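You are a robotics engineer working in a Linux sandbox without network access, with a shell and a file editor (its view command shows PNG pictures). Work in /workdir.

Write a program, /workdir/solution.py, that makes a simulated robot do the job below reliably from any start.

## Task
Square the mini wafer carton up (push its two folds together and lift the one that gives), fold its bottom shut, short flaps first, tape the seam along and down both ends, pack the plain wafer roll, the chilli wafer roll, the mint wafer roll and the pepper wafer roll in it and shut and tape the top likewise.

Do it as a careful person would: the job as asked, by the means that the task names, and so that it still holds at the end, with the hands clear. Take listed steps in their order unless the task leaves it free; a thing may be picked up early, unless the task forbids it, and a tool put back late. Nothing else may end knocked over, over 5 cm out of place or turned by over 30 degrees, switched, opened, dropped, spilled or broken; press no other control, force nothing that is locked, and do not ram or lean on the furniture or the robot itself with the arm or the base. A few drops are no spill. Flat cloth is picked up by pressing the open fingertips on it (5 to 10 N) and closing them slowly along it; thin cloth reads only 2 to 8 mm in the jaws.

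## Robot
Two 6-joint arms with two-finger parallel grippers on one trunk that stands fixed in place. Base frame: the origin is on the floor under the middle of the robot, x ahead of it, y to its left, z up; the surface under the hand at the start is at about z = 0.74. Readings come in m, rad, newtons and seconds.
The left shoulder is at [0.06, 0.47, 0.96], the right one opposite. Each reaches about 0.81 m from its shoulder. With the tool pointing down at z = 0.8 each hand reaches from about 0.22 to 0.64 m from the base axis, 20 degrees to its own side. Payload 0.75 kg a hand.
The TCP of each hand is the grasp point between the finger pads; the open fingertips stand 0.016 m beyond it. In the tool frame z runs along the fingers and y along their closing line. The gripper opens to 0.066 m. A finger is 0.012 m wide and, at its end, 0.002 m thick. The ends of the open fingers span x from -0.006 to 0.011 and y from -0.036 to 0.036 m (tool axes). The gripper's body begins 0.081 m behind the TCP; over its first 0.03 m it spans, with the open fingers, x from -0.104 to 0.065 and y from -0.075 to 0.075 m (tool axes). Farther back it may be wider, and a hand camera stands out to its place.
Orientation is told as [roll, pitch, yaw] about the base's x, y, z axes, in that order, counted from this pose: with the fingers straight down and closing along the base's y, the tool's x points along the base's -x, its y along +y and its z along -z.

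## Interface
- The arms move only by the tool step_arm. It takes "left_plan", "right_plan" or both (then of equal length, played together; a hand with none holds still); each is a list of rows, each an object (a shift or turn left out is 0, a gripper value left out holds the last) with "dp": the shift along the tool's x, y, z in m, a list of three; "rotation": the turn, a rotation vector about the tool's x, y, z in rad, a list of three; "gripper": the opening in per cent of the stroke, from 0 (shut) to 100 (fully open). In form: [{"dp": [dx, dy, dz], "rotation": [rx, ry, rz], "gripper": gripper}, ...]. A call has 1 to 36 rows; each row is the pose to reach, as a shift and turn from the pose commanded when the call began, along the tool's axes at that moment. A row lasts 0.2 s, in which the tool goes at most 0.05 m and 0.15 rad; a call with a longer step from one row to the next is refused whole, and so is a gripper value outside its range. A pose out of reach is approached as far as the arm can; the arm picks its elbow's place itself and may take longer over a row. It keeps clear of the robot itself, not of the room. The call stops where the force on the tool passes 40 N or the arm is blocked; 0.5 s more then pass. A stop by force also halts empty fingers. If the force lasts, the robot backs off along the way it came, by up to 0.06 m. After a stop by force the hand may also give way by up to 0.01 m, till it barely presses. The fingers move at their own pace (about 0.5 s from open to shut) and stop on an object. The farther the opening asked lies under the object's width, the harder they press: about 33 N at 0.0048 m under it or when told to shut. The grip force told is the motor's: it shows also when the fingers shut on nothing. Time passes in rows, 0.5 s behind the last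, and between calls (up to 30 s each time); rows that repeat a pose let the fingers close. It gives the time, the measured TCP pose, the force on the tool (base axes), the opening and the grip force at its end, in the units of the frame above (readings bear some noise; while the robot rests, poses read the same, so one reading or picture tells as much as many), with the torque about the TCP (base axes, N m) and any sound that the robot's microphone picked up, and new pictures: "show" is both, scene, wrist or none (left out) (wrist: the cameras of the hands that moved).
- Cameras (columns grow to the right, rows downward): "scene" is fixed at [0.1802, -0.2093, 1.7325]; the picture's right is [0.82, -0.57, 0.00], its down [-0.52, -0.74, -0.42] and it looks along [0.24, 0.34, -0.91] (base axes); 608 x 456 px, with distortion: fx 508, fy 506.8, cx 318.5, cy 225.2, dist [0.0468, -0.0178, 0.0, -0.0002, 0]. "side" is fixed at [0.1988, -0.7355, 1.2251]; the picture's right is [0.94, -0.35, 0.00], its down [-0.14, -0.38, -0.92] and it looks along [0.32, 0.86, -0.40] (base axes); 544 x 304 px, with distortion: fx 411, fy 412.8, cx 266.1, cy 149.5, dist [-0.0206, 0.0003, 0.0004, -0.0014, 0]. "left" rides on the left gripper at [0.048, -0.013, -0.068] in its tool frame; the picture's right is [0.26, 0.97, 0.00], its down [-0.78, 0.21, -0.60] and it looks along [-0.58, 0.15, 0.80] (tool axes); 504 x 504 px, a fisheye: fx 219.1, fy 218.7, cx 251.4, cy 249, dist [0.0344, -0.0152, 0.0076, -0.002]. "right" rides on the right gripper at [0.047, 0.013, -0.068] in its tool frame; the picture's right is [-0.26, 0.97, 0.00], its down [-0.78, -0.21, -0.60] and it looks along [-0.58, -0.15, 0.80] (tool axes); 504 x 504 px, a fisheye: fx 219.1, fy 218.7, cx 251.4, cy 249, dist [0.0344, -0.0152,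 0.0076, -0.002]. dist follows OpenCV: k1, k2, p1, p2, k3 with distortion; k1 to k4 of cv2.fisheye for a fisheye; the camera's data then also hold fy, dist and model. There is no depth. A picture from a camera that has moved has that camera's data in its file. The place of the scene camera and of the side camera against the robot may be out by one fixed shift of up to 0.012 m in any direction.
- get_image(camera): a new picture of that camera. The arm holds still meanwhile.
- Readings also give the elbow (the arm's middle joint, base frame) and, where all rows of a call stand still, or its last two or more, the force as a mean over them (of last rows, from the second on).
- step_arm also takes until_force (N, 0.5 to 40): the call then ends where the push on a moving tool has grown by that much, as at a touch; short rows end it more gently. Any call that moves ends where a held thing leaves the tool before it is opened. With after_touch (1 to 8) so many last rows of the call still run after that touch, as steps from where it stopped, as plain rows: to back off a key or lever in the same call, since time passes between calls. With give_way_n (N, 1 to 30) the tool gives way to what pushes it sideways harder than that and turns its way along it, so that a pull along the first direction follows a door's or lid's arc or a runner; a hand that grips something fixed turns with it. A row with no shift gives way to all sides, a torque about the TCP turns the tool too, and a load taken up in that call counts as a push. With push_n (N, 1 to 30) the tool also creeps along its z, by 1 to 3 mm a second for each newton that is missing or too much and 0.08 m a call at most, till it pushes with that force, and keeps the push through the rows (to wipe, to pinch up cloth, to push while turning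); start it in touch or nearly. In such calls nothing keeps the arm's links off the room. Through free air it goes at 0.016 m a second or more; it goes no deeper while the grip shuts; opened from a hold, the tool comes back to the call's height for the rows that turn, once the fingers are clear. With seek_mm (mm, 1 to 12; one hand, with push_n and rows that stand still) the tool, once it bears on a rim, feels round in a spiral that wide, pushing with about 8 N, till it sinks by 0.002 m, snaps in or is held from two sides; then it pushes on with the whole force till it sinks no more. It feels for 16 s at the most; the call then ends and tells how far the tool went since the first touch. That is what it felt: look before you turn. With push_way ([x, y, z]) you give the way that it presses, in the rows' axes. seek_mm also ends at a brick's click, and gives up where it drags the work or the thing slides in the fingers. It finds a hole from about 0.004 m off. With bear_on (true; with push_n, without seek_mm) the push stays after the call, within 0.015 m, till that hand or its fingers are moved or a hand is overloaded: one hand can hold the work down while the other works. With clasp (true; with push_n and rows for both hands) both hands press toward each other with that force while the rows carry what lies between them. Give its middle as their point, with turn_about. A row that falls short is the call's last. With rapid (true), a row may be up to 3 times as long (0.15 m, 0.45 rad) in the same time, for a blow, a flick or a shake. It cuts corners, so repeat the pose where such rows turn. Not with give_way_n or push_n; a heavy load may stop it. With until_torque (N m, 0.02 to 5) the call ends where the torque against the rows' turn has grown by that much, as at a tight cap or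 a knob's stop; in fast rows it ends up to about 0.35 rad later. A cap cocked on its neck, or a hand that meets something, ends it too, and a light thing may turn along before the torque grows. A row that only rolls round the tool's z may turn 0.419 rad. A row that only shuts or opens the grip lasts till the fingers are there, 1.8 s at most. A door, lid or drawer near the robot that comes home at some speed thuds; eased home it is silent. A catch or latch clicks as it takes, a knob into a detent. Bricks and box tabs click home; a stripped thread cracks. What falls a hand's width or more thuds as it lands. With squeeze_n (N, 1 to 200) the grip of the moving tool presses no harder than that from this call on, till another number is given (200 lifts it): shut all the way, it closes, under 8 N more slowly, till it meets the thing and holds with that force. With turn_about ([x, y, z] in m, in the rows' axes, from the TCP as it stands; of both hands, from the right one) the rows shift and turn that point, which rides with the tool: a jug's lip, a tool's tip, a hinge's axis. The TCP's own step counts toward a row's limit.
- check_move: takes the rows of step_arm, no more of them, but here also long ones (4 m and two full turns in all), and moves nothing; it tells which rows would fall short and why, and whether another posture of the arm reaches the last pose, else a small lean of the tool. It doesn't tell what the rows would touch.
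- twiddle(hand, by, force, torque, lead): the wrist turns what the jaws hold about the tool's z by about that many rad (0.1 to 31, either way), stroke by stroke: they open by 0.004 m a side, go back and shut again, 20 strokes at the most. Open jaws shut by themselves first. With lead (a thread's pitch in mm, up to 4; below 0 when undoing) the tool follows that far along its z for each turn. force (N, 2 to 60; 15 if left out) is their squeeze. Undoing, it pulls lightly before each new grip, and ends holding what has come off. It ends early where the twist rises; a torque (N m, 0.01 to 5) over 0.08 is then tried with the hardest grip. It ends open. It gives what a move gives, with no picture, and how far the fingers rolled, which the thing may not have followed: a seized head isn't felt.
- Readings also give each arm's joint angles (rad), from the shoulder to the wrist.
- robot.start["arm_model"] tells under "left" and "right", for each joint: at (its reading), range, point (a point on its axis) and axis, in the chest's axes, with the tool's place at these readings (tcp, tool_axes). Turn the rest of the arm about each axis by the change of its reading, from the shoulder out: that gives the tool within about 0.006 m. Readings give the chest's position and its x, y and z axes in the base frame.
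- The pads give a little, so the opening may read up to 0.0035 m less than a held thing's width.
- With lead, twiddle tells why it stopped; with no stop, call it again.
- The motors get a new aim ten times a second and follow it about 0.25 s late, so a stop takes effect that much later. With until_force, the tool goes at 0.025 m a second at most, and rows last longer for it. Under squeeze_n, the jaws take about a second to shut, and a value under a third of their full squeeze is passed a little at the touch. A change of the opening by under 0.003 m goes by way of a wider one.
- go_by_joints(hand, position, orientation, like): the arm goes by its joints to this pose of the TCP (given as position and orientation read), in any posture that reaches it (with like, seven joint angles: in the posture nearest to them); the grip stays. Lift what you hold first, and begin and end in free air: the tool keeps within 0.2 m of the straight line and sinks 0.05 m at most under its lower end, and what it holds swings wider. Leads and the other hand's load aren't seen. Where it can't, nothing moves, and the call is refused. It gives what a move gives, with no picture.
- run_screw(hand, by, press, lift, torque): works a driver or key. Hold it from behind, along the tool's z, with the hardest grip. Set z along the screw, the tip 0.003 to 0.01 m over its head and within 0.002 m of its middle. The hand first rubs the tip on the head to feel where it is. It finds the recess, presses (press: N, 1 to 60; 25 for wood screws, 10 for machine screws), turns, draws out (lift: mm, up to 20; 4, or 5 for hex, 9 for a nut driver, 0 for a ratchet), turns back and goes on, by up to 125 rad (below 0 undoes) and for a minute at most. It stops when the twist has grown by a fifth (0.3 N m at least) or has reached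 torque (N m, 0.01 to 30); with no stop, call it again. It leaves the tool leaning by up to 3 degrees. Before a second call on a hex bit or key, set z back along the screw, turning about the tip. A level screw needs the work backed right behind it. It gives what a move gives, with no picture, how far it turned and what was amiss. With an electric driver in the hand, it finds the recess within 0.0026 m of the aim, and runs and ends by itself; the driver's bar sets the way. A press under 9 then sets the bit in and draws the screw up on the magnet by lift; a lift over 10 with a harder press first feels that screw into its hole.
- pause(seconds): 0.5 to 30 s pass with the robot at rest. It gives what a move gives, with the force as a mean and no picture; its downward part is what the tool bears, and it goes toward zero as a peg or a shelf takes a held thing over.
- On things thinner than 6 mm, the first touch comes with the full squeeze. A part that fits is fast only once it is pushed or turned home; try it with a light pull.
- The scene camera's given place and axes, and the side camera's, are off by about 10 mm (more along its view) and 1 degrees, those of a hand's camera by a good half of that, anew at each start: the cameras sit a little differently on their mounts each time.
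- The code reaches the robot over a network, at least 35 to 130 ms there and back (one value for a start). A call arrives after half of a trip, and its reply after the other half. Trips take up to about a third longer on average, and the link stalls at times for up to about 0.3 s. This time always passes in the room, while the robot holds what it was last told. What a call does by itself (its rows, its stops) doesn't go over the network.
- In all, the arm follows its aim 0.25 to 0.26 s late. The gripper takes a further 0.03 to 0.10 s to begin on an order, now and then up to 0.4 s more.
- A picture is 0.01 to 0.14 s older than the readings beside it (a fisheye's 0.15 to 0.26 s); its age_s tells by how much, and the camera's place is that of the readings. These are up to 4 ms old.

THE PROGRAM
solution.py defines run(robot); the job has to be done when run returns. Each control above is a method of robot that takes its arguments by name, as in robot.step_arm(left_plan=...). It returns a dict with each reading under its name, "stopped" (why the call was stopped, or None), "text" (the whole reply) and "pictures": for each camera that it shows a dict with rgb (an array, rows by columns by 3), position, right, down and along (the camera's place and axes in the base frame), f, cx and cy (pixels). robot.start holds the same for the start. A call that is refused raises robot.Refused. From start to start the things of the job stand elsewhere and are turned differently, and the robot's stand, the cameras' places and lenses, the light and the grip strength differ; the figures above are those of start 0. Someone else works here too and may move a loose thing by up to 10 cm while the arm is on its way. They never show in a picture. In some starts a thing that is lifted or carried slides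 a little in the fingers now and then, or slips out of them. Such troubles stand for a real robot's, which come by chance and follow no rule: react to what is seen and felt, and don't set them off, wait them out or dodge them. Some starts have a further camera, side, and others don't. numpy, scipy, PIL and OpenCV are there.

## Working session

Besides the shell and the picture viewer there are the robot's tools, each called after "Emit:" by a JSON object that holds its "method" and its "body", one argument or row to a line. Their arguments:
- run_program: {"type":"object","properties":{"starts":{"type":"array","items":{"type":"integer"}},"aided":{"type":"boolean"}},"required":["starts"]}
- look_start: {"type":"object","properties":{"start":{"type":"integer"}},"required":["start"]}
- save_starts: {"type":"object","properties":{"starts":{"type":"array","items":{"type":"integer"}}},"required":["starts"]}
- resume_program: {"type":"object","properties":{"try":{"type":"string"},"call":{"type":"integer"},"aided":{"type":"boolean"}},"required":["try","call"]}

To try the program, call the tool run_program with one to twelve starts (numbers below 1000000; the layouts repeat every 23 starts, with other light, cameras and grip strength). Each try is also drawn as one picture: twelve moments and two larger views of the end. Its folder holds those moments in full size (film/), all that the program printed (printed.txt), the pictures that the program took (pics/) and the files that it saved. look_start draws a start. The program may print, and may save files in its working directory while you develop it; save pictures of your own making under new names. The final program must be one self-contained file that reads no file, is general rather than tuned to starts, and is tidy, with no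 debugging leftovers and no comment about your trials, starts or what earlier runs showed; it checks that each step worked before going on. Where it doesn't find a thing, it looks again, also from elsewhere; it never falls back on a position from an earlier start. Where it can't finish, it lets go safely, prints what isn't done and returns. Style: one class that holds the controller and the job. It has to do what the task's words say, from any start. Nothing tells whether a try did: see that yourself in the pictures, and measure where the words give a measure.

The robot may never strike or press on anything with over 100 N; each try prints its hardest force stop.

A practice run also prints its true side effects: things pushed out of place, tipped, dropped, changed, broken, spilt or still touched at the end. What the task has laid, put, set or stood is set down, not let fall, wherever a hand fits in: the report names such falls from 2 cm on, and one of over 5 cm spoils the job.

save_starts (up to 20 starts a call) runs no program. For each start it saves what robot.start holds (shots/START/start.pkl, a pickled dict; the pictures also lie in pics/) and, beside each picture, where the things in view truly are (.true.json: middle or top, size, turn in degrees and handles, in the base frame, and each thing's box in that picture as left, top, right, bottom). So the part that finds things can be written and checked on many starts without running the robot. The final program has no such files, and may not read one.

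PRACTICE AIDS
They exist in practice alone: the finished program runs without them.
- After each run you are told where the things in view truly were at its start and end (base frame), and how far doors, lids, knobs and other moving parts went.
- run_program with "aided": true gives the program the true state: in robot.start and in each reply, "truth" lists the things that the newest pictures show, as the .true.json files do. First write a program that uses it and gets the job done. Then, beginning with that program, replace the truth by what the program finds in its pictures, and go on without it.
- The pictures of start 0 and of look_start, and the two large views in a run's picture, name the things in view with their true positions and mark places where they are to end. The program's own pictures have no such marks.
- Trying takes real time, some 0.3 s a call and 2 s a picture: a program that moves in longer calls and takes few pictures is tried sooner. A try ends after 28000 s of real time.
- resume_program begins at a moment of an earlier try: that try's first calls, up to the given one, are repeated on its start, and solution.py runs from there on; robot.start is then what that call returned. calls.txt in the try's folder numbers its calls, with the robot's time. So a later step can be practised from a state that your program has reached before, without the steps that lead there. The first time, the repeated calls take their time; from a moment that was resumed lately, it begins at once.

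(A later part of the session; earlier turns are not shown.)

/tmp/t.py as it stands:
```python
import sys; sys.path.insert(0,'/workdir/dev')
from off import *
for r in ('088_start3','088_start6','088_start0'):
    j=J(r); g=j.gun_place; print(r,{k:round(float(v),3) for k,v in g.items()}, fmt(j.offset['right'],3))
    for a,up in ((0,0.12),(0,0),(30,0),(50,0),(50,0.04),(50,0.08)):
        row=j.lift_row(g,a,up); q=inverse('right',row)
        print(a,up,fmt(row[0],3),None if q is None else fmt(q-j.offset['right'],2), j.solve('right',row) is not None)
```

```bash
cd /workdir; cat src/4_square.py src/5_shut.py
```

```text
    # ------------------------------------------------------------------ squaring the carton up

    def fold_row(self, hand, box, out=0.0, up=0.0):
        """Leaning fingertips `out` from a fold and `up` over the table; they straddle a fold that has already risen."""
        outward, risen = heading(box['yaw']) * SIDE[hand], hand == 'right' and box['shear'] > FLAT
        spot = np.array([box['x'], box['y'], TABLE + 0.0015 + up]) \
            + outward * ((LENGTH + WIDTH * cos(box['shear'])) / 2 + 0.003 + out)
        axes = frame(-outward * sin(23) - Z * cos(23), heading(box['yaw'] + 90))
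        return tip_at(spot + (Z * (WIDTH * sin(box['shear']) - 0.004) - outward * 0.008) * risen, axes,
                      0.0185 if risen else 0.003)

    def fold_room(self, box):
        """How far hands at the flat carton's folds keep from the other things."""
        points = []
        for hand in HANDS:
            position, axes, gap = self.fold_row(hand, box, 0.012)
            backs = [(x, side * (gap / 2 + 0.002 + 0.27 * back), TIP - back)
                     for x in (-0.012, 0.012) for side in (-1, 1) for back in np.linspace(0, 0.08, 9)]
            points.append(position + np.vstack([backs, HAND_HULL[7:]]) @ axes.T)
        return self.room(np.vstack(points))

    def slide_room(self, start, end):
        """How far the flat carton keeps from the other things as it slides from one place to another."""
        rim = np.array([(u, v) for u in np.linspace(-0.193, 0.193, 21) for v in np.linspace(-0.115, 0.115, 13)
                        if abs(u) > 0.19 or abs(v) > 0.11])
        points = []
        for share in np.linspace(0.2, 1, 5):
            x, y, yaw = (start[key] + (end[key] - start[key]) * share for key in ('x', 'y', 'yaw'))
            points.append((x, y, TABLE) + rim @ [heading(yaw), heading(yaw + 90)])
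        return self.room(np.vstack(points))

    def squaring_site(self):
        """The best place for squaring the flat carton up."""
        def merit(site):
            return (min(self.fold_room(site), 0.015) + min(self.slide_room(self.box, site), 0.012)
                    - 0.04 * abs(site['x'] - 0.365) - 0.01 * abs(site['y'] + 0.04) - 0.0001 * abs(site['yaw'] - 90))

        return max(({**self.box, 'x': x, 'y': y, 'yaw': yaw} for x in np.arange(0.335, 0.4, 0.015)
                    for y in np.arange(-0.1, 0.03, 0.008) for yaw in (85, 90, 95)), key=merit)

    def placed_well(self):
        return (abs(self.box['x'] - 0.365) < 0.045 and abs(self.box['yaw'] - 90) < 10
                and self.fold_room(self.box) > min(0.004, self.fold_room(self.squaring_site()) - 0.005))

    def slide_flat(self):
        """Slide the flat carton, under a fingertip of each hand, to where there is room at both folds."""
        def row(hand, x, y, yaw, height):
            outward = heading(yaw) * SIDE[hand]
            axes = frame(-outward * sin(10) - Z * cos(10), heading(yaw + 90))
            return tip_at(np.array([x, y, TABLE + 0.009 + height]) + outward * 0.13, axes, 0)

        self.approach_box(lambda hand: row(hand, self.box['x'], self.box['y'], self.box['yaw'], 0.1))
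        site = self.squaring_site()
        start, end = ([box[key] for key in ('x', 'y', 'yaw')] for box in (self.box, site))
        self.expect(site, {})
        self.sweep(row, [start + [0.1], start + [0.015], start + [0]], 4)
        self.press(dict.fromkeys(HANDS, -Z * 7))
        self.sweep(row, [start + [0], end + [0]], 16, hold=2)
        self.release(dict.fromkeys(HANDS, Z * 0.08))
        self.find_box()

    def square_up(self):
        """Push the folds together, lift the one that gives, and bend the walls well past square."""
        self.approach_box(lambda hand: self.fold_row(hand, self.box, 0.008, 0.1))
        box, along, flat = self.box, heading(self.box['yaw']), self.box['shear'] < FLAT
        corner = np.array([box['x'], box['y'], TABLE + CARD]) + along * ((LENGTH + WIDTH * cos(box['shear'])) / 2 + 0.008)
        axes = self.aim['right'][1]

        def fold(angle):
            return corner - along * (LENGTH + WIDTH * cos(angle)) + Z * WIDTH * sin(angle)

        def arc(*angles):
            gaps = [0.003 + 0.0155 * round(2 * ramp(angle, 40, 70)) / 2 if flat else 0.0185 for angle in angles]
            return [tip_at(fold(angle) + axes[:, 1] * (-gap / 2 if flat else 0.005), axes, gap)
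                    for angle, gap in zip(angles, gaps)]

        def spread():
            return np.linalg.norm(self.tip('left') - self.tip('right'))

        up = (0.0075, 0.0095, 0.0055)[self.squarings % 3] if flat else 0.004
        self.squarings += 1
        self.expect(*({'shear': angle, **dict(zip('xy', (corner + fold(angle)) / 2))} for angle in (83, 45)), {})
        self.move({hand: self.fold_row(hand, box, 0.008, 0.02) for hand in HANDS})
        self.move({'left': self.fold_row('left', box, 0.008, 0.001), 'right': self.fold_row('right', box, 0.008, up)},
                  speed=0.005, push={'left': -Z * 6})
        self.move({'right': self.fold_row('right', box, -0.01, up)}, speed=0.004)
        self.press({'left': -along * 4 - Z * 2, 'right': along * (14 if flat else 2)})
        if flat:
            self.check('pressed')
            before = spread()
            self.shift({'right': Z * 0.028 + along * 0.003}, speed=0.004)
            self.move({'right': arc(21, 30)}, speed=0.008, push={'right': unit(corner - fold(30)) * 12}, hold=2)
            self.note('spread', before - spread())
            self.check('lifted')
            if spread() > before - 0.005:
                self.move({'right': self.fold_row('right', box, -0.005, up)}, speed=0.008, push={'right': along * 6})
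                raise RuntimeError('the fold does not give')
        self.move({'right': arc(*np.arange(72, 35 if flat else box['shear'], -10.4)[::-1])}, speed=0.012, rise=4,
                  push={'right': unit(corner - fold(60)) * 10})
        self.check('72')
        self.press({'right': along * 8 - Z * 22})
        self.release({'left': along * 0.05 + Z * 0.11})
        self.move({'right': arc(84, 96)}, speed=0.012, push={'right': along * 3 - Z * 22})
        self.move({'right': arc(106, 112)}, speed=0.012, push={'right': along * 2 - Z * 12})
        for angle in (117, 122, 128, 134):
            self.move({'right': arc(angle)}, speed=0.006, hold=2)
            if self.tip('right')[2] < fold(126)[2]:
                break
        self.call('pause', seconds=6)
        self.check('122')
        self.move({'right': arc(115, 105, 95, 82)}, speed=0.015, push={'right': 0 * Z}, rise=1)
        self.release({'right': Z * 0.06 - along * 0.06})
        self.find_box()

    def clasp_row(self, hand, x, y, z, yaw, roll, slope, out=0.001):
        """A shut fingertip on an end wall: `roll` turns the hand about its fingers, which point down by `slope`."""
        along = heading(yaw)
        inward = -along * SIDE[hand]
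        axes = turn(np.cross(Z, inward), slope) @ turn(along, roll) @ frame(inward, Z)
        return tip_at(np.array([x, y, z]) - inward * (END + out), axes, 0)

    def clasp(self, up):
        """Take the carton between a fingertip of each hand, `up` over its middle. Gives the key of that clasp."""
        def key(higher):
            return *(self.box_frame(self.box)[0] + Z * (up + higher)), self.box['yaw'], -90, 25

        self.approach_box(lambda hand: self.clasp_row(hand, *key(0.07), 0.07))
        self.sweep(self.clasp_row, [(*key(0.07), 0.07), (*key(0.005), 0.025), (*key(0), 0.001)], 5)
        self.press({hand: -heading(self.box['yaw']) * SIDE[hand] * 10 for hand in HANDS})
        return key(0)

    def carry(self, keys, rows, **options):
        """Move the clasped carton, having felt that it is between the fingertips."""
        if np.linalg.norm(self.tip('left') - self.tip('right')) < 2 * END - 0.01:
            raise RuntimeError('the carton is not between the fingertips')
        self.sweep(self.clasp_row, keys, rows, push={'left': -Y * 10, 'right': Y * 10}, **options)

    def unclasp(self):
        self.release({hand: Y * SIDE[hand] * 0.025 + Z * 0.005 for hand in HANDS}, speed=0.01)
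        self.shift({hand: Y * SIDE[hand] * 0.04 + Z * 0.09 for hand in HANDS})

    def stand_up(self):
        """Stand the squared carton with its bottom flaps up."""
        (x, y), z, start = CLOSING_SITE, TABLE + LONG_HINGE + FLAP, self.clasp(0.015)
        lifted, turned = (x, y, TABLE + 0.17, 90, -90, 12), (x + 0.015, y, TABLE + 0.16, 90, 0, 12)
        self.expect({'x': x, 'y': y, 'z': z, 'yaw': 90, 'roll': 90}, {})
        self.carry([start, (*start[:2], TABLE + 0.13, start[3], -90, 18), lifted], 5)
        self.carry([lifted, turned], 15)
        self.check('turned')
        self.carry([turned, (x + 0.015, y, z - 0.002, 90, 0, 20)], 8, hold=2)
        self.unclasp()
        self.find_box()

    def turn_over(self):
        """Stand the carton on its taped bottom."""
        (x, y), z, start = PACKING_SITE, TABLE + LONG_HINGE + CARD / 2, self.clasp(-0.02)
        lifted, turned = ((*start[:2], TABLE + 0.16, 90, roll, 12) for roll in (-90, 90))
        self.expect({'x': x, 'y': y, 'yaw': 90})
        self.carry([start, lifted], 7)
        self.carry([lifted, turned], 30)
        self.check('turned')
        self.carry([turned, (x, y, z + 0.035, 90, 90, 30), (x, y, z + 0.016, 90, 90, 40)], 7, hold=2)
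        self.check('down')
        self.unclasp()
        self.find_box()

    def turned_over(self):
        """Tell from the tape's ends on which face the carton stands; its outline is the same either way."""
        if self.box['lower'] == 0:
            ends = self.find_tape(self.tape_ends(self.top()[2] - 0.025), self.tape_ends(TABLE + 0.025))
            if ends is None:
                raise RuntimeError('the carton stands on neither face')
            if ends == 1:
                self.box.update(z=TABLE + LONG_HINGE + CARD / 2, lower=90, **dict.fromkeys(FLAPS, 0))
                self.long_flaps_set = False
                self.find_box()
        return self.box['lower'] == 90


    # ------------------------------------------------------------------ shutting the flaps

    def flap_row(self, hand, name, angle, radius=0.055, off=0.004, along=0.0):
        """A shut fingertip `off` the outside of an upper flap that is folded in by `angle`."""
        middle, edge, out = self.box_walls(self.box)[name]
        inward = -heading(self.box['yaw']) * SIDE[hand]
        if name in HANDS:
            hinge, out, axes = middle + Z * SHORT_HINGE, -inward, frame(inward * sin(50) - Z * cos(50), -X)
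        else:
            upright = Z * cos(18) + out * sin(18)
            hinge, axes = middle + Z * LONG_HINGE + edge * along, frame(inward * sin(40) - upright * cos(40), upright)
        return tip_at(hinge + (Z * cos(angle) - out * sin(angle)) * radius + (out * cos(angle) + Z * sin(angle)) * off,
                      axes, 0)

    def rim_row(self, hand, aside, lean, twist, gap, out=0.0, up=0.0):
        """A finger that lies over an end's rim, `aside` from its middle, and holds the short flap down. The hand
        leans toward the robot and twists, so that its other finger can fold the far long flap."""
        middle, edge, _ = self.box_walls(self.box)[hand]
        inward, far = -heading(self.box['yaw']) * SIDE[hand], heading(self.box['yaw'] - 90)
        far, upright = far * cos(lean) + Z * sin(lean), Z * cos(lean) - far * sin(lean)
        fingers, back = inward * sin(54) - upright * cos(54), inward * cos(54) + upright * sin(54)
        across, back = far * cos(twist) + back * sin(twist), back * cos(twist) - far * sin(twist)
        rim = middle + edge * aside + Z * (SHORT_HINGE + up) - inward * out
        return tip_at(rim + fingers * 0.036 + back * 0.0108 + across * (gap / 2 + 0.0117), frame(fingers, back), gap)

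    def crease_short_flaps(self):
        """Bend both short flaps well in, so that they spring back only part of the way. This squares the walls."""
        def row(hand, angle, radius=0.05, off=0.004):
            return self.flap_row(hand, hand, angle, radius, off)

        self.approach_box(lambda hand: row(hand, 0, 0.08, 0.05))
        self.expect({'left': 56, 'right': 56, 'shear': max(self.box['shear'], 87)}, {'left': 56}, {'right': 56}, {})
        self.sweep(row, [(0, 0.08, 0.05), (0, 0.05, 0.02), (0, 0.05, 0.004)], 3)
        self.sweep(row, [(0,), (112,)], 14, hold=8)
        self.check('creased')
        self.sweep(row, [(112, 0.05, 0.004), (60, 0.05, 0.02), (40, 0.06, 0.06)], 4)
        self.find_box()

    def shut_flaps(self):
        """Hold the short flaps down, fold the long ones over them and press these flat."""
        def row(hand, lean, twist, gap, out, up):
            if hand == 'left':
                return self.rim_row(hand, -0.041, 0, 0, 0, out, up)
            return self.rim_row(hand, 0.021, lean, twist, gap, out, up)

        def near(angle, radius, off):
            return self.flap_row('left', 'near', angle, radius, off, -0.065)

        def far(angle, radius, off):
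            return self.flap_row('right', 'far', angle, radius, off, -0.085)

        over, down = (8, 12, STROKE, 0.04, 0.07), (8, 12, STROKE, 0, RIM)
        half, most, whole = (25, 25, 0.062, 0, RIM), (37, 34, 0.045, 0, RIM), (39, 35, 0.03, 0, RIM)
        across = heading(self.box['yaw'] - 90)
        self.approach_box(lambda hand: row(hand, *over))
        self.expect({'near': 52, 'far': 52, 'left': 87, 'right': 87}, {'near': 20, 'far': 20})
        self.sweep(row, [over, (8, 12, STROKE, 0.005, 0.03), down], 5)
        self.press(dict.fromkeys(HANDS, -Z * 11))
        self.check('short')
        self.sweep(row, [down, half, most, whole], 4, ['right'])
        self.check('far')
        self.release({'left': heading(self.box['yaw']) * 0.06 + Z * 0.09})
        self.move({'left': [near(0, 0.11, 0.03), near(0, 0.06, 0.025)]})
        for angles, force in (((0, 15, 30), 5), ((45, 60), 7), ((78,), 8)):
            self.move({'left': [near(angle, 0.053, 0.004) for angle in angles]}, 0.008,
                      push={'left': (across * cos(angles[-1]) - Z * sin(angles[-1])) * force})
            self.check(f'near{angles[-1]}')
        self.sweep(row, [whole, most, half], 3, ['right'], push={'right': 0 * Z})
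        self.sweep(row, [half, (25, 25, 0.062, 0.06, 0.045), (25, 25, 0.062, 0.06, 0.12)], 4, ['right'])
        self.move({'left': near(90, 0.053, 0.003)}, 0.005, push={'left': -Z * 12})
        self.feel_shut('left')
        self.check('near90')
        self.travel({'right': far(25, 0.11, 0.03)})
        self.move({'right': far(25, 0.058, 0.012)})
        self.move({'right': [far(angle, 0.055, 0.004) for angle in (35, 50, 70, 90)]}, 0.008, push={'right': -Z * 9})
        self.feel_shut('right')
        self.check('both')
        self.call('pause', seconds=10)
        self.release(dict.fromkeys(HANDS, Z * 0.1))
        self.long_flaps_set = True
        self.find_box()

    def feel_shut(self, hand):
        """A fingertip that presses on a long flap has to come to rest level with the carton's top."""
        self.note('shut', hand, self.tip(hand)[2] - self.top()[2])
        if abs(self.tip(hand)[2] - self.top()[2]) > 0.008:
            self.long_flaps_set = False
            raise RuntimeError('a long flap does not lie flat')

    def turn_box(self, x, y, yaw):
        """Take the standing carton between two fingertips and slide it round on the table."""
        def row(hand, x, y, yaw, out, up):
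            bearing = 90 + (yaw - 90) * {'left': 0.8, 'right': 0.45}[hand]
            axes = frame(-heading(bearing) * SIDE[hand] * sin(27) - Z * cos(27), -Z * SIDE[hand])
            return tip_at(np.array([x, y, self.box['z'] + up]) + heading(yaw) * SIDE[hand] * (END + out), axes, 0)

        self.approach_box(lambda hand: row(hand, self.box['x'], self.box['y'], self.box['yaw'], 0.035, 0.13))
        start, end = [self.box[key] for key in ('x', 'y', 'yaw')], [x, y, yaw]
        self.expect({'x': x, 'y': y, 'yaw': yaw}, {})
        self.sweep(row, [start + [0.035, 0.13], start + [0.025, 0.013], start + [-0.002, 0.013]], 5)
        self.sweep(row, [start + [-0.002, 0.013], end + [-0.002, 0.013]], 18, hold=2)
        self.sweep(row, [end + [-0.002, 0.013], end + [0.025, 0.016], end + [0.035, 0.13]], 4)
        self.find_box()
```

```bash
cd /workdir; cat src/6_tape.py src/7_pack.py 
```

```text
    # ------------------------------------------------------------------ taping

    def lift_row(self, gun, angle, up=0.0, gap=None):
        """The hand over the gun's handle, `angle` along the arc on which the gun's nose stays on the table.
        It is turned against the handle as far as the wrist's range asks."""
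        origin, axes = self.gun_frame(gun)

        def pose(yaw, angle):
            arc = (heading(yaw) * (1 - cos(angle)) + Z * sin(angle)) * 0.2
            return origin + axes[:, 0] * GUN_GRASP + arc + Z * (up - 0.003), frame(-Z, heading(yaw))

        yaw = next((yaw for yaw in gun['yaw'] - np.arange(30)
                    if self.leeway('right', [pose(yaw, 0), pose(yaw, 50)]) > 0.04), gun['yaw'])
        return *pose(yaw, angle), gap

    def find_gun(self):
        """Look for the gun. Where someone else has moved it, that is its place from now on."""
        origin, axes = self.gun_frame(self.gun)
        self.gun = self.search('right', 'tape gun', self.fit_gun, origin + axes[:, 0] * 0.05)
        if not self.gun_taken and self.gun_astray(0.025):
            self.gun_place = self.gun

    def gun_astray(self, limit):
        return np.abs(self.lying_gun(self.gun)[0][0] - self.lying_gun(self.gun_place)[0][0]).max() > limit

    def grasp_gun(self, row, squeeze):
        """Shut the right hand on the handle at a row, having seen from above that the gun still lies there."""
        position, axes, _ = row
        self.travel({'right': (position + Z * 0.12, axes, STROKE)})
        seen, fitting = self.fit([self.snap('right')], self.lying_gun, self.gun, {'x': 0.02, 'y': 0.02, 'yaw': 5})
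        moved = distance(self.gun_frame(seen), self.gun_frame(self.gun))[0]
        self.note('gun', moved, fitting)
        if fitting < 0.7 or moved > 0.01:
            raise RuntimeError('the gun has moved')
        self.move({'right': (position + Z * 0.06, axes, None)})
        self.move({'right': row}, speed=0.01, hold=2, until_force=14)
        self.grip('right', 0, squeeze_n=squeeze)
        if not 0.016 < self.gap('right') < 0.03:
            self.let_go('right', STROKE)
            raise RuntimeError('the handle is not between the fingers')
        self.gun_taken = True

    def lay_gun(self, rows):
        """Lay the held gun in its place along some rows."""
        self.travel({'right': (rows[0][0] + Z * 0.07, *rows[0][1:])})
        self.move({'right': rows}, speed=0.012, push={'right': 0 * Z}, hold=2)
        self.let_go('right', 0.05)
        self.gun, self.gun_taken = self.gun_place, False
        self.shift({'right': Z * 0.14})

    def recover_gun(self):
        """Take a dropped gun up by its tail, let it hang, and lay it in its place again, the right side up."""
        def row(gun, way, angle, lean=0):
            (origin, axes), ahead = self.gun_frame(gun), heading(gun['yaw'])
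            return (origin - axes[:, 0] * 0.038 + (ahead * (1 - cos(angle)) + Z * sin(angle)) * 0.28,
                    frame(ahead * sin(lean) - Z * cos(lean), ahead * way), None)

        def arcs(way):
            return ([row(self.gun, way, angle) for angle in range(0, 71, 10)],
                    [row(self.gun_place, -way if self.gun['roll'] else way, angle, min(32, angle * 0.55))
                     for angle in range(80, -1, -10)])

        self.find_gun()
        if not self.gun['roll'] and not self.gun_astray(0.03):
            self.gun_taken = False
            return
        up, down = max(map(arcs, (1, -1)), key=lambda pair: min(self.leeway('right', arc) for arc in pair))
        self.grasp_gun(up[0], 12)
        self.load['right'] = slab(Z * 0.15, X * 0.05, Y * 0.06, Z * 0.13)
        self.put_down['right'] = 'lay_gun', down
        self.move({'right': up}, speed=0.015, push={'right': Z * GUN_WEIGHT})
        self.shift({'right': Z * 0.08}, speed=0.01, hold=4)
        self.check('hanging')
        self.grip('right', 0, squeeze_n=200)
        self.lay_gun(down)

    def hold_gun(self, held):
        origin, axes = self.gun_frame(held)
        self.held = held
        self.load['right'] = np.vstack([part[::3] for part, _ in self.gun_parts(held)] + [origin + axes @ ROLLER])

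    def see_held_gun(self):
        """Measure how the gun sits in the right hand's fingers."""
        if not 0.016 < self.gap('right') < 0.03:
            raise RuntimeError('the gun is not in the hand')
        shot = self.snap('right')
        position, axes = forward('right', shot['q'] + self.offset['right'])

        def parts(gun):
            return [(position + part @ axes.T, colour) for part, colour in self.gun_parts(gun)[1:]]

        held, fitting = self.fit([shot], parts, self.held, {
            'x': 0.01, 'z': 0.01, 'pitch': 8, 'y': 0.002, 'yaw': 1, 'roll': 1})
        self.hold_gun(held)
        self.note('held', fitting, *self.load['right'][-1], self.held['pitch'], self.held['yaw'], self.held['roll'])
        if fitting < 0.7 or self.held['pitch'] > -42:
            raise RuntimeError('the gun does not sit well in the hand')

    def take_gun(self):
        """Grasp the handle and lift it, so that the gun swings in the fingers until its tail meets the hand."""
        self.find_gun()
        self.put_down['right'] = 'lay_gun', [self.lift_row(self.gun_place, angle) for angle in range(50, -1, -10)]
        self.grasp_gun(self.lift_row(self.gun, 0), 18)
        self.hold_gun(dict(x=-GUN_GRASP * cos(51), y=0, z=-GUN_GRASP * sin(51), yaw=0, pitch=-51, roll=180))
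        self.move({'right': [self.lift_row(self.gun, angle) for angle in range(10, 51, 10)]}, speed=0.015,
                  push={'right': Z * GUN_WEIGHT})
        self.grip('right', 0, squeeze_n=200)
        self.move({'right': self.lift_row(self.gun, 50, 0.08)}, hold=2)
        self.see_held_gun()

    def top(self):
        return self.box_frame(self.box)[0] + Z * (LONG_HINGE + CARD / 2)

    def roller_row(self, along, up, lean, twist=0, skew=0):
        """The row that has the gun's roller `along` the seam and `up` over the top, with the handle leaning ahead.
        `twist` turns the wrist on, to make up for the give of the wrist and the fingers."""
        ahead, way = heading(self.box['yaw']), heading(self.box['yaw'] + skew)
        nose, roll = -Z * cos(lean) - way * sin(lean), Z * sin(lean) - way * cos(lean)
        origin, held = self.gun_frame(self.held)
        axes = np.column_stack([nose, roll, np.cross(nose, roll)]) @ held.T
        return (self.top() + ahead * along + Z * up - axes @ (origin + held @ ROLLER),
                axes @ about_z(math.radians(twist)), None)

    def roll_tape(self, keys, push=0, speed=0.008):
        """Take the roller through some (along, up, lean, twist). Gives how many rips of tape were heard."""
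        before = self.sounds.count('rip')
        self.move({'right': [self.roller_row(*key) for key in keys]}, speed, 0.05, push={'right': Z * GUN_WEIGHT + push},
                  rise=3)
        return self.sounds.count('rip') - before

    def hold_seam(self):
        """Press both long flaps shut with the left hand, a fingertip on each."""
        ahead = heading(self.box['yaw'])

        def row(hand, angle, up):
            return tip_at(self.top() + ahead * 0.04 + Z * (0.055 * cos(angle) + up),
                          frame(-ahead * sin(35) - Z * cos(35), -Z), WIDTH - 0.002 - 0.11 * sin(angle))

        self.approach_box(lambda hand: row(hand, 50, 0.06), ['left'])
        self.sweep(row, [(50, 0.06), (50, 0.008)], 4, ['left'])
        self.sweep(row, [(50, 0.008), (60, 0.005), (72, 0.003), (90, 0.002)], 2, ['left'], push={'left': -Z * 12})
        self.press({'left': -Z * 14})
        self.feel_shut('left')

    def hold_edge(self):
        """Hold the carton down at its far edge, out of the gun's way."""
        ahead, far = heading(self.box['yaw']), heading(self.box['yaw'] - 90)
        axes, spot = frame(-heading(80) * sin(50) - Z * cos(50), Z), self.top() + far * 0.058
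        self.release({'left': Z * 0.05 + ahead * 0.02})
        self.move({'left': (self.aim['left'][0] + Y * 0.08 + Z * 0.03, self.aim['left'][1], 0)})
        self.move({'left': [tip_at(spot + Z * 0.05 + (far + ahead) * 0.03, axes), tip_at(spot + Z * 0.02, axes)]})
        self.move({'left': tip_at(spot + Z * 0.004, axes)}, speed=0.004, push={'left': -Z * 14})

    def tape_seam(self):
        """Draw one strip up the right end, along the seam and down the left end, and cut it."""
        ahead, wall, rips = heading(self.box['yaw']), END + ROLLER_RADIUS, []
        self.travel({'right': self.roller_row(-wall - 0.05, 0.06, -5)})
        self.hold_seam()
        self.expect(dict.fromkeys(FLAPS, 90), {})
        self.check('held')
        self.see_held_gun()
        self.roll_tape([(-wall - 0.03, 0.03, -15), (-wall - 0.015, -0.048, -18)], speed=0.015)
        for twist in (0, 6, 10, 13, 16, 19):
            rips = [self.roll_tape([(twist / 5000 - wall, -0.048, -18, twist)], ahead * 5, 0.004)]
            if rips[0]:
                break
        self.check('first')
        rips += [self.roll_tape([(twist / 5000 - wall, -0.008, -18, twist)], ahead * 5, 0.005)]
        self.check('up')
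        rips += [self.roll_tape([(-wall - 0.012, 0.03, -8), (0.008 - END, 0.028, 8)], speed=0.006)]
        if not sum(rips):
            raise RuntimeError('the tape does not take on the first end')
        self.see_held_gun()
        rips += [self.roll_tape([(0.008 - END, ROLLER_RADIUS, 8)], -Z * 6, 0.004)]
        rips += [self.roll_tape([(-0.015, ROLLER_RADIUS, 3)], -Z * 6)]
        self.check('half')
        self.hold_edge()
        rips += [self.roll_tape([(0.03, ROLLER_RADIUS, 11), (END - 0.003, ROLLER_RADIUS, 14)], -Z * 6)]
        self.check('top')
        rips += [self.roll_tape([(END + 0.005, 0.027, 20), (wall + 0.008, 0.02, 55, 0, 4), (wall + 0.012, -0.01, 64, 0, 5)])]
        for depth in (0.007, 0.012, 0.017, 0.022, 0.027):
            rips += [self.roll_tape([(wall - depth, -0.01, 64, 2 - 300 * depth, 5)], -ahead * 5, 0.004)]
            if rips[-1]:
                break
        self.check('last')
        rips += [self.roll_tape([(wall - depth - 0.004, up, 64, 1 - 300 * depth, 5) for up in (-0.017, -0.038)],
                                -ahead * 5, 0.004)]
        self.strip_laid = sum(rips[-2:]) > 0
        self.check('down')
        before = self.sounds.count('snap')
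        self.roll_tape([(wall + 0.01, -0.039, 58), (wall + 0.05, -0.03, 45)])
        for key in ((wall + 0.07, -0.02, 38), (wall + 0.08, -0.005, 33), (wall + 0.09, 0.02, 30), (wall + 0.09, 0.05, 25)):
            self.roll_tape([key])
            if self.sounds.count('snap') > before:
                break
        self.note('rips', twist, depth, rips, sum(rips), 'snap', self.sounds.count('snap') - before, key)
        self.roll_tape([(wall + 0.06, 0.07, 20)], speed=0.02)
        self.release({'left': Y * 0.05 + Z * 0.08})
        self.travel({'left': self.rest_pose('left', STROKE)})
        self.roll_tape([(0.05, 0.08, 10), (-wall, 0.07, 0)], speed=0.03)

    def tape_ends(self, height):
        """A spot in the middle of each end wall: its place, the way the tape runs there and the hands that see it."""
        middle = np.array([self.box['x'], self.box['y'], height])
        return [(middle + heading(self.box['yaw']) * SIDE[hand] * END, Z, [hand]) for hand in HANDS]

    def tape_run(self):
        """Spots all along the seam and down both ends."""
        along, top = heading(self.box['yaw']), self.top()
        return ([(top + along * run, along, HANDS) for run in np.linspace(-0.108, 0.108, 9)]
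                + self.tape_ends(top[2] - 0.014) + self.tape_ends(top[2] - 0.048))

    def find_tape(self, *runs):
        """The number of the first run of spots that shows tape at every spot, or None."""
        across = heading(self.box['yaw'] - 90)

        def shows(shot, spot, way):
            points = self.grid(spot - across * 0.056 - way * 0.004, across * 0.002, way * 0.002, 57, 5)
            tints = np.diff(np.log(self.sample(shot, points) + 8.0), axis=-1)
            middle, *sides = (np.median(tints[:, first:first + 11], axis=(0, 1)) for first in (23, 0, 46))
            return np.linalg.norm(sides - middle, axis=1).min() > 0.05

        for lean, bearing in ((60, -15), (50, 10), (66, -35)):
            shots = self.look(HANDS, self.box_frame(self.box)[0], 0.32, lean, bearing)
            runs = [[(spot, way, hands) for spot, way, hands in run
                     if not any(shows(shot, spot, way) for shot in shots if shot['hand'] in hands)] for run in runs]
            self.note('bare', [[np.round((spot - self.top()) * 1000).tolist() for spot, *_ in run] for run in runs])
            if [] in runs:
                return runs.index([])
        return None


    # ------------------------------------------------------------------ packing

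    @staticmethod
    def roll_row(middle, along, tilt, up=0.0, gap=None):
        """The left hand round a roll. It leans back along the roll, and by `tilt` round it."""
        upright = turn(along, tilt) @ Z
        return middle + along * 0.022 + upright * 0.008 + Z * up, frame(along * sin(20) - upright * cos(20), -along), gap

    def roll_grasp(self, name):
        """The way along a roll and the tilt that leave the hand within reach and clearest of all else."""
        middle, yaw = self.rolls[name]

        def merit(option):
            rows = [self.roll_row(middle, heading(option[0]), option[1], up) for up in (0, 0.1, 0.18)]
            leeway = self.leeway('left', rows)
            room = min(self.clearance('left', rows[0])[[1, 2, -1]].min(),
                       self.room(rows[0][0] + HAND_HULL @ rows[0][1].T, but=name))
            return min(room, 0.012) + 0.02 * min(leeway, 0.45) - 0.0001 * abs(option[1]) + 0.001 * sin(option[0])

        best = max(((yaw + back, tilt) for back in (0, 180) for tilt in (0, -12, 12, -24, 24)), key=merit)
        if merit(best) == -np.inf:
            raise RuntimeError(f'the {name} roll is out of reach')
        return heading(best[0]), best[1]

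    def take_roll(self, name):
        for _ in range(4):
            middle, grasp = self.rolls[name][0], self.roll_grasp(name)
            self.travel({'left': self.roll_row(middle, *grasp, 0.1, STROKE)})
            self.find_roll(name, middle, [self.snap('left')])
            middle, yaw = self.rolls[name]
            along, tilt = heading(yaw) * np.sign(heading(yaw) @ grasp[0]), grasp[1]
            self.note('roll', *middle[:2], yaw, *along[:2], tilt)
            if (np.array(distance(self.aim['left'], self.roll_row(middle, along, tilt, 0.1))) < (0.012, 0.15)).all():
                break
        else:
            raise RuntimeError(f'the {name} roll does not stay in its place')
        self.move({'left': [self.roll_row(middle, along, tilt, up) for up in (0.05, 0)]}, 0.01, hold=2, until_force=12)
        self.grip('left', 0, squeeze_n=12)
        if not 0.04 < self.gap('left') < 0.056:
            self.let_go('left', STROKE)
            raise RuntimeError(f'the {name} roll is not in the hand')
        position, axes = self.aim['left']
        self.load['left'] = (slab(middle, along * 0.052, np.cross(along, Z) * ROLL_RADIUS, Z * ROLL_RADIUS) - position) @ axes
        self.put_down['left'] = 'return_roll', (position, axes)
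        self.shift({'left': Z * 0.18})

    def return_roll(self, pose):
        """Set the held roll down where it was taken."""
        self.travel({'left': (pose[0] + Z * 0.15, pose[1], None)})
        self.move({'left': (*pose, None)}, speed=0.012, hold=2)
        self.let_go('left', STROKE)
        self.shift({'left': Z * 0.15})

    def berth_row(self, hand, spot, up, gap=None):
        """The hand round a roll that lies across the carton, `spot` along it. It tilts so as to clear the end flaps."""
        centre, axes = self.box_frame(self.box)
        across = heading(self.box['yaw'] - 90)
        middle = centre * [1, 1, 0] + axes[:, 0] * spot + across * 0.005 + Z * (TABLE + 2 * CARD + ROLL_RADIUS)
        return self.roll_row(middle, across, 16 * np.sign(spot) * ramp(abs(spot), 0.03, 0.06), up, gap)

    def berth(self):
        """The spot along the carton that is farthest from the packed rolls, and how far it is from them."""
        spots = np.linspace(0.06, -0.06, 61)
        room = [min((abs(spot - other) for other in self.packed.values()), default=1) for spot in spots]
        return spots[np.argmax(room)], max(room)

    def make_room(self):
        """Put the shut fingers between two packed rolls and open them, so that the rolls go to the carton's ends."""
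        spots = sorted(self.packed.values())
        entry, end = min((((low + high) / 2, ROLL_RADIUS * (2 * k + 2 - len(spots)))
                          for k, (low, high) in enumerate(zip(spots, spots[1:]))), key=lambda way: abs(way[0] - way[1]))
        entry = np.clip(entry, -0.06, 0.06)
        self.note('room', entry, end)
        self.sweep(self.berth_row, [(0, 0.17, 0), (entry * 0.6, 0.14, 0), (entry, 0.05, 0)], 4, ['left'])
        self.sweep(self.berth_row, [(entry, 0.05, 0), (entry, 0.002, 0), (end, 0.002, 0.02), (end, 0.002, STROKE)], 7,
                   ['left'], hold=3)
        self.sweep(self.berth_row, [(end, 0.002, 0.05), (end, 0.06, 0.05), (0, 0.17, STROKE)], 4, ['left'])

    def lay_roll(self):
        """Set the held roll down across the carton, and let go only where it has got to the floor."""
        spot = self.berth()[0]
        self.note('berth', *self.berth())
        self.approach_box(lambda hand: self.berth_row(hand, spot * 0.6, 0.17), ['left'])
        self.sweep(self.berth_row, [(spot * 0.6, 0.17), (spot, 0.05), (spot, -0.002)], 8, ['left'], hold=2)
        landed = self.pose('left')[0][2] - self.aim['left'][0][2] < 0.014
        if landed:
            self.let_go('left', 0.058)
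        self.shift({'left': Z * 0.045 - heading(self.box['yaw']) * spot * 0.2 * landed}, speed=0.008)
        self.move({'left': [self.berth_row('left', spot * 0.5, 0.11), self.berth_row('left', 0, 0.17)]}, speed=0.015)
        if not landed:
            raise RuntimeError('the roll does not get down to the floor')

    def see_packed(self):
        """Look down into the carton, and note where along it each roll lies."""
        self.travel({'left': self.berth_row('left', 0, 0.17, STROKE)}, hold=3)
        shots, (centre, axes) = [self.snap('left')], self.box_frame(self.box)
        self.packed = {}
        for name in ROLLS:
            found = self.fit_roll(shots, name, centre, 0.14)
            if found and (np.abs((found[0] - centre) @ axes[:, :2]) < (LENGTH / 2, WIDTH / 2)).all():
                self.packed[name] = float((found[0] - centre) @ axes[:, 0])
        self.note('packed', *self.packed.values())
        return self.packed

    def pack(self, name):
        for _ in range(2):
            if self.berth()[1] < 0.056:
                self.approach_box(lambda hand: self.berth_row(hand, 0, 0.17, STROKE), ['left'])
                self.make_room()
                self.see_packed()
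        self.take_roll(name)
        self.lay_roll()
        self.find_box(['right'])
```

```bash
cd /workdir; cat src/8_job.py; cat dev/harness.py; cat dev/t.py; cat dev/off.py
```

```text
    # ------------------------------------------------------------------ the job

    def retreat(self):
        """Stop pressing, draw the hands back into free air, and put back what they hold."""
        for hand in HANDS:
            if self.holding(hand) and self.gap(hand) < 0.012:
                self.let_go(hand, 0)
            position, axes = self.aim[hand]
            for shift in (Z * 0.02 - axes[:, 2] * 0.02 * (not self.holding(hand)), Z * max(0.01, 0.95 - position[2])):
                with contextlib.suppress(RuntimeError):
                    self.release({hand: shift})
        for hand in HANDS:
            if self.holding(hand):
                self.set_down(hand)
            self.travel({hand: self.rest_pose(hand, STROKE)})

    def set_down(self, hand):
        method, way = self.put_down[hand]
        getattr(self, method)(way)

    def achieve(self, task, step, done, tries):
        """Repeat a step until its result is seen; after trouble, draw back and look at the carton again."""
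        trouble = None
        for attempt in range(tries + 1):
            try:
                if trouble:
                    self.retreat()
                    if self.box:
                        self.find_box()
                trouble = None
                if done():
                    self.mark(task)
                    return True
                if attempt < tries:
                    step()
            except RuntimeError as error:
                trouble = error
                print(f'Trouble while trying to {task}: {trouble}.')
        self.mark(task)
        return False

    def erect(self):
        """The next step from a flat carton to one that stands square."""
        if self.box['shear'] > 77:
            self.stand_up()
        elif self.box['shear'] > FLAT or self.placed_well():
            self.square_up()
        else:
            self.slide_flat()

    def stands_at(self, x, y, yaw):
        return math.hypot(self.box['x'] - x, self.box['y'] - y) < 0.015 and abs(self.box['yaw'] - yaw) < 4

    def bring_to(self, site):
        for _ in range(4):
            if self.stands_at(*site):
                return
            self.turn_box(*site)
        raise RuntimeError('the carton does not go where it is turned to')

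    def tape(self, face):
        """Lay a strip of tape, unless one still waits to be looked at, and look at it."""
        if self.gun_taken:
            self.recover_gun()
        if not self.strip_laid:
            if not self.long_flaps_set:
                self.bring_to((*CLOSING_SITE, 90))
                self.shut_flaps()
            self.bring_to(TAPING_SITE)
            self.take_gun()
            self.tape_seam()
            self.set_down('right')
            self.find_box()
        if self.strip_laid:
            self.bring_to(TURNING_SITE)
            if self.find_tape(self.tape_run()) is not None:
                self.taped.add(face)
            self.strip_laid = False

    def stages(self):
        """For each stage of the job: its name, its step, the test of its result and how often it may be tried."""
        def closing(face):
            return [(f'fold the short {face} flaps', self.crease_short_flaps,
                     lambda: min(self.box['left'], self.box['right']) > 40, 3),
                    (f'fold the long {face} flaps', self.shut_flaps, lambda: self.long_flaps_set, 4),
                    (f'tape the {face}', lambda: self.tape(face), lambda: face in self.taped, 8)]

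        def packing(name):
            return f'pack the {name} roll', lambda: self.pack(name), lambda: name in self.see_packed(), 6

        return [('find the things', lambda: self.survey(self.calibrate()), lambda: len(self.rolls) == len(ROLLS), 3),
                ('square the carton up', self.erect, lambda: self.box['roll'] == 90, 10),
                *closing('bottom'),
                ('turn the carton over', self.turn_over, self.turned_over, 3),
                *map(packing, ROLLS),
                *closing('top')]

    def work(self):
        stages = self.stages()
        while stages and self.achieve(*stages[0]):
            stages.pop(0)
        with contextlib.suppress(RuntimeError):
            self.retreat()
        print('Not done: ' + ', '.join(task for task, *_ in stages) + '.' if stages else 'The carton is packed and taped.')


def run(robot):
    CartonJob(robot).work()


# ---- development harness (not part of the final program)
import pickle, base64, sys, zlib, time, traceback
np.set_printoptions(precision=4, suppress=True, linewidth=170)
fmt = lambda v, k=0: ','.join(f'{a:.{k}f}' for a in np.ravel(v))
class Dev(CartonJob):
    n = 0; verbose = False; T = {}
    def state(self): return {k: v for k, v in self.__dict__.items() if k not in ('robot', 'reply', 'verbose', 'checking')}
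    def mark(self, name=''):
        self.lastreply = {k: v for k, v in self.reply.items() if k not in ('pictures', 'truth')}
        pickle.dump(self.state(), open(f'state_{self.n}.pkl', 'wb'))
        if name: self.log(f'== {name} #{self.n} t={self.reply["time"]:.0f}')
    def call(self, control, **a):
        CartonJob.call(self, control, **a); self.n += 1
        self.moved = [h for h in HANDS if h + '_plan' in a]
    def play(self, tracks, **o):
        s0 = len(self.sounds); f = sys._getframe(1)
        while f.f_code.co_name in ('move', 'shift', 'sweep', 'grip', 'play', 'press', 'release', 'roll_tape'): f = f.f_back
        who = f.f_code.co_name
        try: CartonJob.play(self, tracks, **o)
        finally:
            L = self.reply; t = f'#{self.n} {who}'
            for h in tracks:
                p, R = self.pose(h); t += f" |{h[0]} {fmt((p+R[:,2]*TIP)*1000)} e={fmt((p-self.aim[h][0])*1000)} F={fmt(L.get(h+'_mean force', L[h+'_wrist_force']))} g={self.gap(h)*1000:.0f}/{L[h+'_finger_force']:.0f}"
            t += ' ' + self.sounds[s0:][:120] + (' STOP ' + L['stopped'][:70] if L['stopped'] else '')
            open('moves.txt', 'a').write(t + '\n'); self.mark()
            if L['stopped'] or (self.verbose and who != 'travel'): print(t)
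    def seen(self, r):
        L = r.get('truth', []); L = L['things'] if isinstance(L, dict) else L
        return {t['name'].replace('mini wafer carton', 'C'): t for t in L}
    def snap(self, hand):
        robot = self.robot; me = self
        class Tap:
            def get_image(s, camera):
                r = robot.get_image(camera=camera); me.T = {**me.T, **me.seen(r)}; me.fresh = me.seen(r); return r
        self.robot = Tap()
        try: shot = CartonJob.snap(self, hand)
        finally: self.robot = robot
        self.n += 1; shot['n'] = self.n; shot['T'] = self.fresh
        pickle.dump({**shot, 'rgb': cv2.imencode('.png', shot['rgb'])[1]}, open(f'shot_{self.n}.pkl', 'wb')); self.mark()
        return shot
    def describe(self, T):
        a = lambda n: f"{T[n]['now']:.0f}" if n in T else '?'
        o = 'wall ' + next((a(k) for k in ('C left wall', 'C right wall', 'C back wall') if k in T), '?')
        for e in ('bottom', 'top'): o += f" {e[:3]} " + '/'.join(a(f'C {w} {e} flap') for w in ('front', 'back', 'left', 'right'))
        for p, q in (('C', 'C back wall'), ('C left wall', 'C right wall')):
            if p in T and q in T: o += f" c={fmt((np.array(T[p]['centre'])+T[q]['centre'])*500)}"; break
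        if 'C' in T: o += f" yaw {T['C']['yaw']:.0f} tilt {T['C']['tilt']}"
        return o
    def truth(self, tag='', cams=('scene', 'side')):
        T = {}
        for c in cams:
            if c in self.cams: T.update(self.seen(self.robot.get_image(camera=c))); self.n += 1
        self.mark(); print(f'#{self.n} {tag}', self.describe(T), self.roller(T)); return T
    def roller(self, T):
        if not getattr(self, 'held', None) or 'red tape gun' not in T: return ''
        t = T['red tape gun']; p, R = self.pose('right'); o, G = self.gun_frame(self.held); u = heading(self.box['yaw']); B = np.array([u, np.cross(Z, u), Z])
        H = np.array(t['handles'][0]); d = np.array(t['centre']) - H; c = R @ G[:, 2]; d0 = unit(d); n = unit(np.cross(c, d0)); a = d0 * cos(10.3) - n * sin(10.3); b = d0 * sin(10.3) + n * cos(10.3)
        return f"roller {fmt(B @ (H + 0.23 * a - 0.03 * b - self.top()) * 1000)} est {fmt(B @ (p + R @ (o + G @ ROLLER) - self.top()) * 1000)} g={self.gap('right')*1000:.1f}/{self.reply['right_finger_force']:.0f}" 
    checking = True
    def check(self, tag):
        if self.checking: self.truth(tag)
    def log(self, t):
        open('notes.txt', 'a').write(t + '\n')
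        if self.checking: print(t)
    def note(self, *a): self.log(f'#{self.n} ' + ' '.join(f'{v:.3f}' if isinstance(v, (float, np.floating)) else str(v) for v in a))
    def fit(self, *a, **k):
        r = CartonJob.fit(self, *a, **k); self.fits = getattr(self, 'fits', [])[-30:] + [r[1]]; return r
    def find_box(self, *c, **k):
        self.T = {}; self.fits = []
        try: CartonJob.find_box(self, *c, **k)
        finally:
            b = self.box; self.mark(); self.log(f"#{self.n} box {fmt([b['x']*1000,b['y']*1000])} yaw {b['yaw']:.0f} roll {b['roll']} sh {b['shear']:.0f} fl {fmt([b[f] for f in FLAPS])} fit {fmt(self.fits[:4],2)} || {self.describe(self.T)}")
def start(robot):
    if not BLOB:
        j = Dev(robot); j.cams = list(robot.start['pictures']); return j
    j = Dev.__new__(Dev); j.robot = robot; j.__dict__.update(pickle.loads(zlib.decompress(base64.b64decode(BLOB))))
    j.outcomes = getattr(j, 'outcomes', []); j.gun_taken = getattr(j, 'gun_taken', False); j.taped = j.taped or set()
    j.strip_laid = getattr(j, 'strip_laid', False); j.put_down = getattr(j, 'put_down', {})
    j.squarings = getattr(j, 'squarings', 0); j.long_flaps_set = getattr(j, 'long_flaps_set', min(j.box['near'], j.box['far']) > 40 if j.box else False)
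    j.reply = {**getattr(j, 'lastreply', {}), **robot.start}
    return j
def go_on(j, first, count=99):
    """run the stages from the one whose name holds `first`"""
    stages = j.stages(); k = next(k for k, s in enumerate(stages) if first in s[0]); j.stages = lambda: stages[k:k + count]
    Dev.state = lambda self: {k: v for k, v in self.__dict__.items() if k not in ('robot', 'reply', 'verbose', 'checking', 'stages')}
    j.work()
def see(j,t):
    j.check(t)
    s=j.snap('right'); position, axes = forward('right', s['q'] + j.offset['right'])
    h,f=j.fit([s],lambda gun:[(position + part @ axes.T, c) for part, c in j.gun_parts(gun)[1:]],j.held,{'x':.01,'z':.01,'pitch':8,'y':.004,'yaw':6,'roll':6})
    o,A=j.gun_frame(h); print('   held',f'{f:.2f}',fmt((o+A@ROLLER)*1000),fmt([h['pitch'],h['yaw'],h['roll']],1))
Dev.describe=lambda s,T: ''
"""offline use of the program: J(run, call) gives the job with its saved state and a mock robot"""
import glob,pickle,os,numpy as np,cv2
src=''.join(open(f).read() for f in sorted(glob.glob('/workdir/src/*.py')))+open('/workdir/dev/harness.py').read()
open('/tmp/prog.py','w').write(src); exec(compile(src,'/tmp/prog.py','exec'))
def folder(r): return glob.glob(f'/workdir/runs/{r}*')[0]
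def shot(r,n):
    s=pickle.load(open(f'{folder(r)}/shot_{n}.pkl','rb')); s['rgb']=cv2.imdecode(s['rgb'],1); return s
def shotlist(r): return sorted(int(f.split('_')[-1][:-4]) for f in glob.glob(folder(r)+'/shot_*.pkl'))
class Mock:
    class Refused(Exception): pass
    def __init__(s): s.start=pickle.load(open('/workdir/shots/15/start.pkl','rb')); s.rows=0
    def step_arm(s,**k): s.rows+=len(k.get('left_plan',k.get('right_plan',[]))); return s.start
    go_by_joints=pause=step_arm
    def get_image(s,camera): return s.start
def J(r=None,n=None):
    j=CartonJob(Mock())
    if r:
        n=n or max(int(f.split('_')[-1][:-4]) for f in glob.glob(folder(r)+'/state_*.pkl')); j.__dict__.update(pickle.load(open(f'{folder(r)}/state_{n}.pkl','rb')))
    return j
def sheet(ims,cols,out='/tmp/a.png',size=None):
    if size: ims=[cv2.resize(i,(size,size*i.shape[0]//i.shape[1]),interpolation=cv2.INTER_AREA) for i in ims]
    h=max(i.shape[0] for i in ims); w=max(i.shape[1] for i in ims); M=np.zeros((-(-len(ims)//cols)*h,cols*w,3),np.uint8)
    for k,i in enumerate(ims): M[k//cols*h:k//cols*h+i.shape[0],k%cols*w:k%cols*w+i.shape[1]]=i[:,:,::-1]
    cv2.imwrite(out,M)
def dry(r,n):
    j=J(r,n); j.check=j.note=lambda *a:0; j.mark=lambda *a:print('ok',a,j.robot.rows)
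    j.find_tape=lambda *r:len(r)-1; j.outcomes=getattr(j,'outcomes',[]); j.taped=j.taped or set()
    def fb(hands=HANDS): j.box=(j.outcomes or [j.box])[0]; j.outcomes=[]; j.look([h for h in hands if not len(j.load[h])],j.box_frame(j.box)[0],0.34,35,0)
    j.find_box=fb; j.snap=lambda h:0; j.approach_box=lambda f,hands=HANDS: j.travel({h:f(h) for h in hands}); j.pose=lambda h: j.aim[h]
    j.fit=lambda shots,parts,guess,*a:(guess,1.0); j.gap=lambda h:0.022 if h=='right' else 0.048; j.truth=lambda *a:{}; j.see_packed=lambda: j.packed.update({len(j.packed):[0.06,-0.06,0.026,-0.026][len(j.packed)]}); j.snap=lambda h:{'q':j.joints[h],'hand':h}
    j.search=lambda hand,name,finder,near,shots=(): (shots or j.look([hand],near,0.25,10), j.gun if 'gun' in name else j.rolls[name.split()[0]])[1]
    return j
def overlay(j,s,parts,scale=1.5,crop=None):
    im=cv2.resize(s['rgb'],None,fx=scale,fy=scale,interpolation=cv2.INTER_CUBIC); allp=[]
    for P,c in parts:
        E=[(a,b) for a in range(8) for b in range(a) if bin(a^b).count('1')==1] if len(P)==8 else [(i,(i+1)%len(P)) for i in range(len(P))]
        for a,b in E:
            u,v=j.pixels(s,P[a]+np.linspace(0,1,8)[:,None]*(P[b]-P[a])); q=(np.c_[u,v]+0.5)*scale-0.5; allp.append(q)
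            cv2.polylines(im,[np.round(q*16).astype(np.int32)],False,(0,255,0),1,cv2.LINE_AA,4)
    q=np.vstack(allp); lo=np.clip(q.min(0)-25,0,None).astype(int); hi=(q.max(0)+25).astype(int)
    return im[lo[1]:hi[1],lo[0]:hi[0]]
def classes(j,s,centre,radius,colours=('card',),n=400):
    place=j.camera(s)[0]; ax=frame(centre-place,np.cross(centre-place,Z)); f=n/2*np.linalg.norm(centre-place)/radius; st=ax[:,:2].T/f
    g=j.grid(place+ax[:,2]-st.sum(0)*n/2,*st,n,n); sh,k=j.shares(s,g,colours)
    c=np.zeros((n,n,3)); c[...,:len(colours)]=sh*255; c[k==0]=(0,0,160)
    return c.astype(np.uint8)
```

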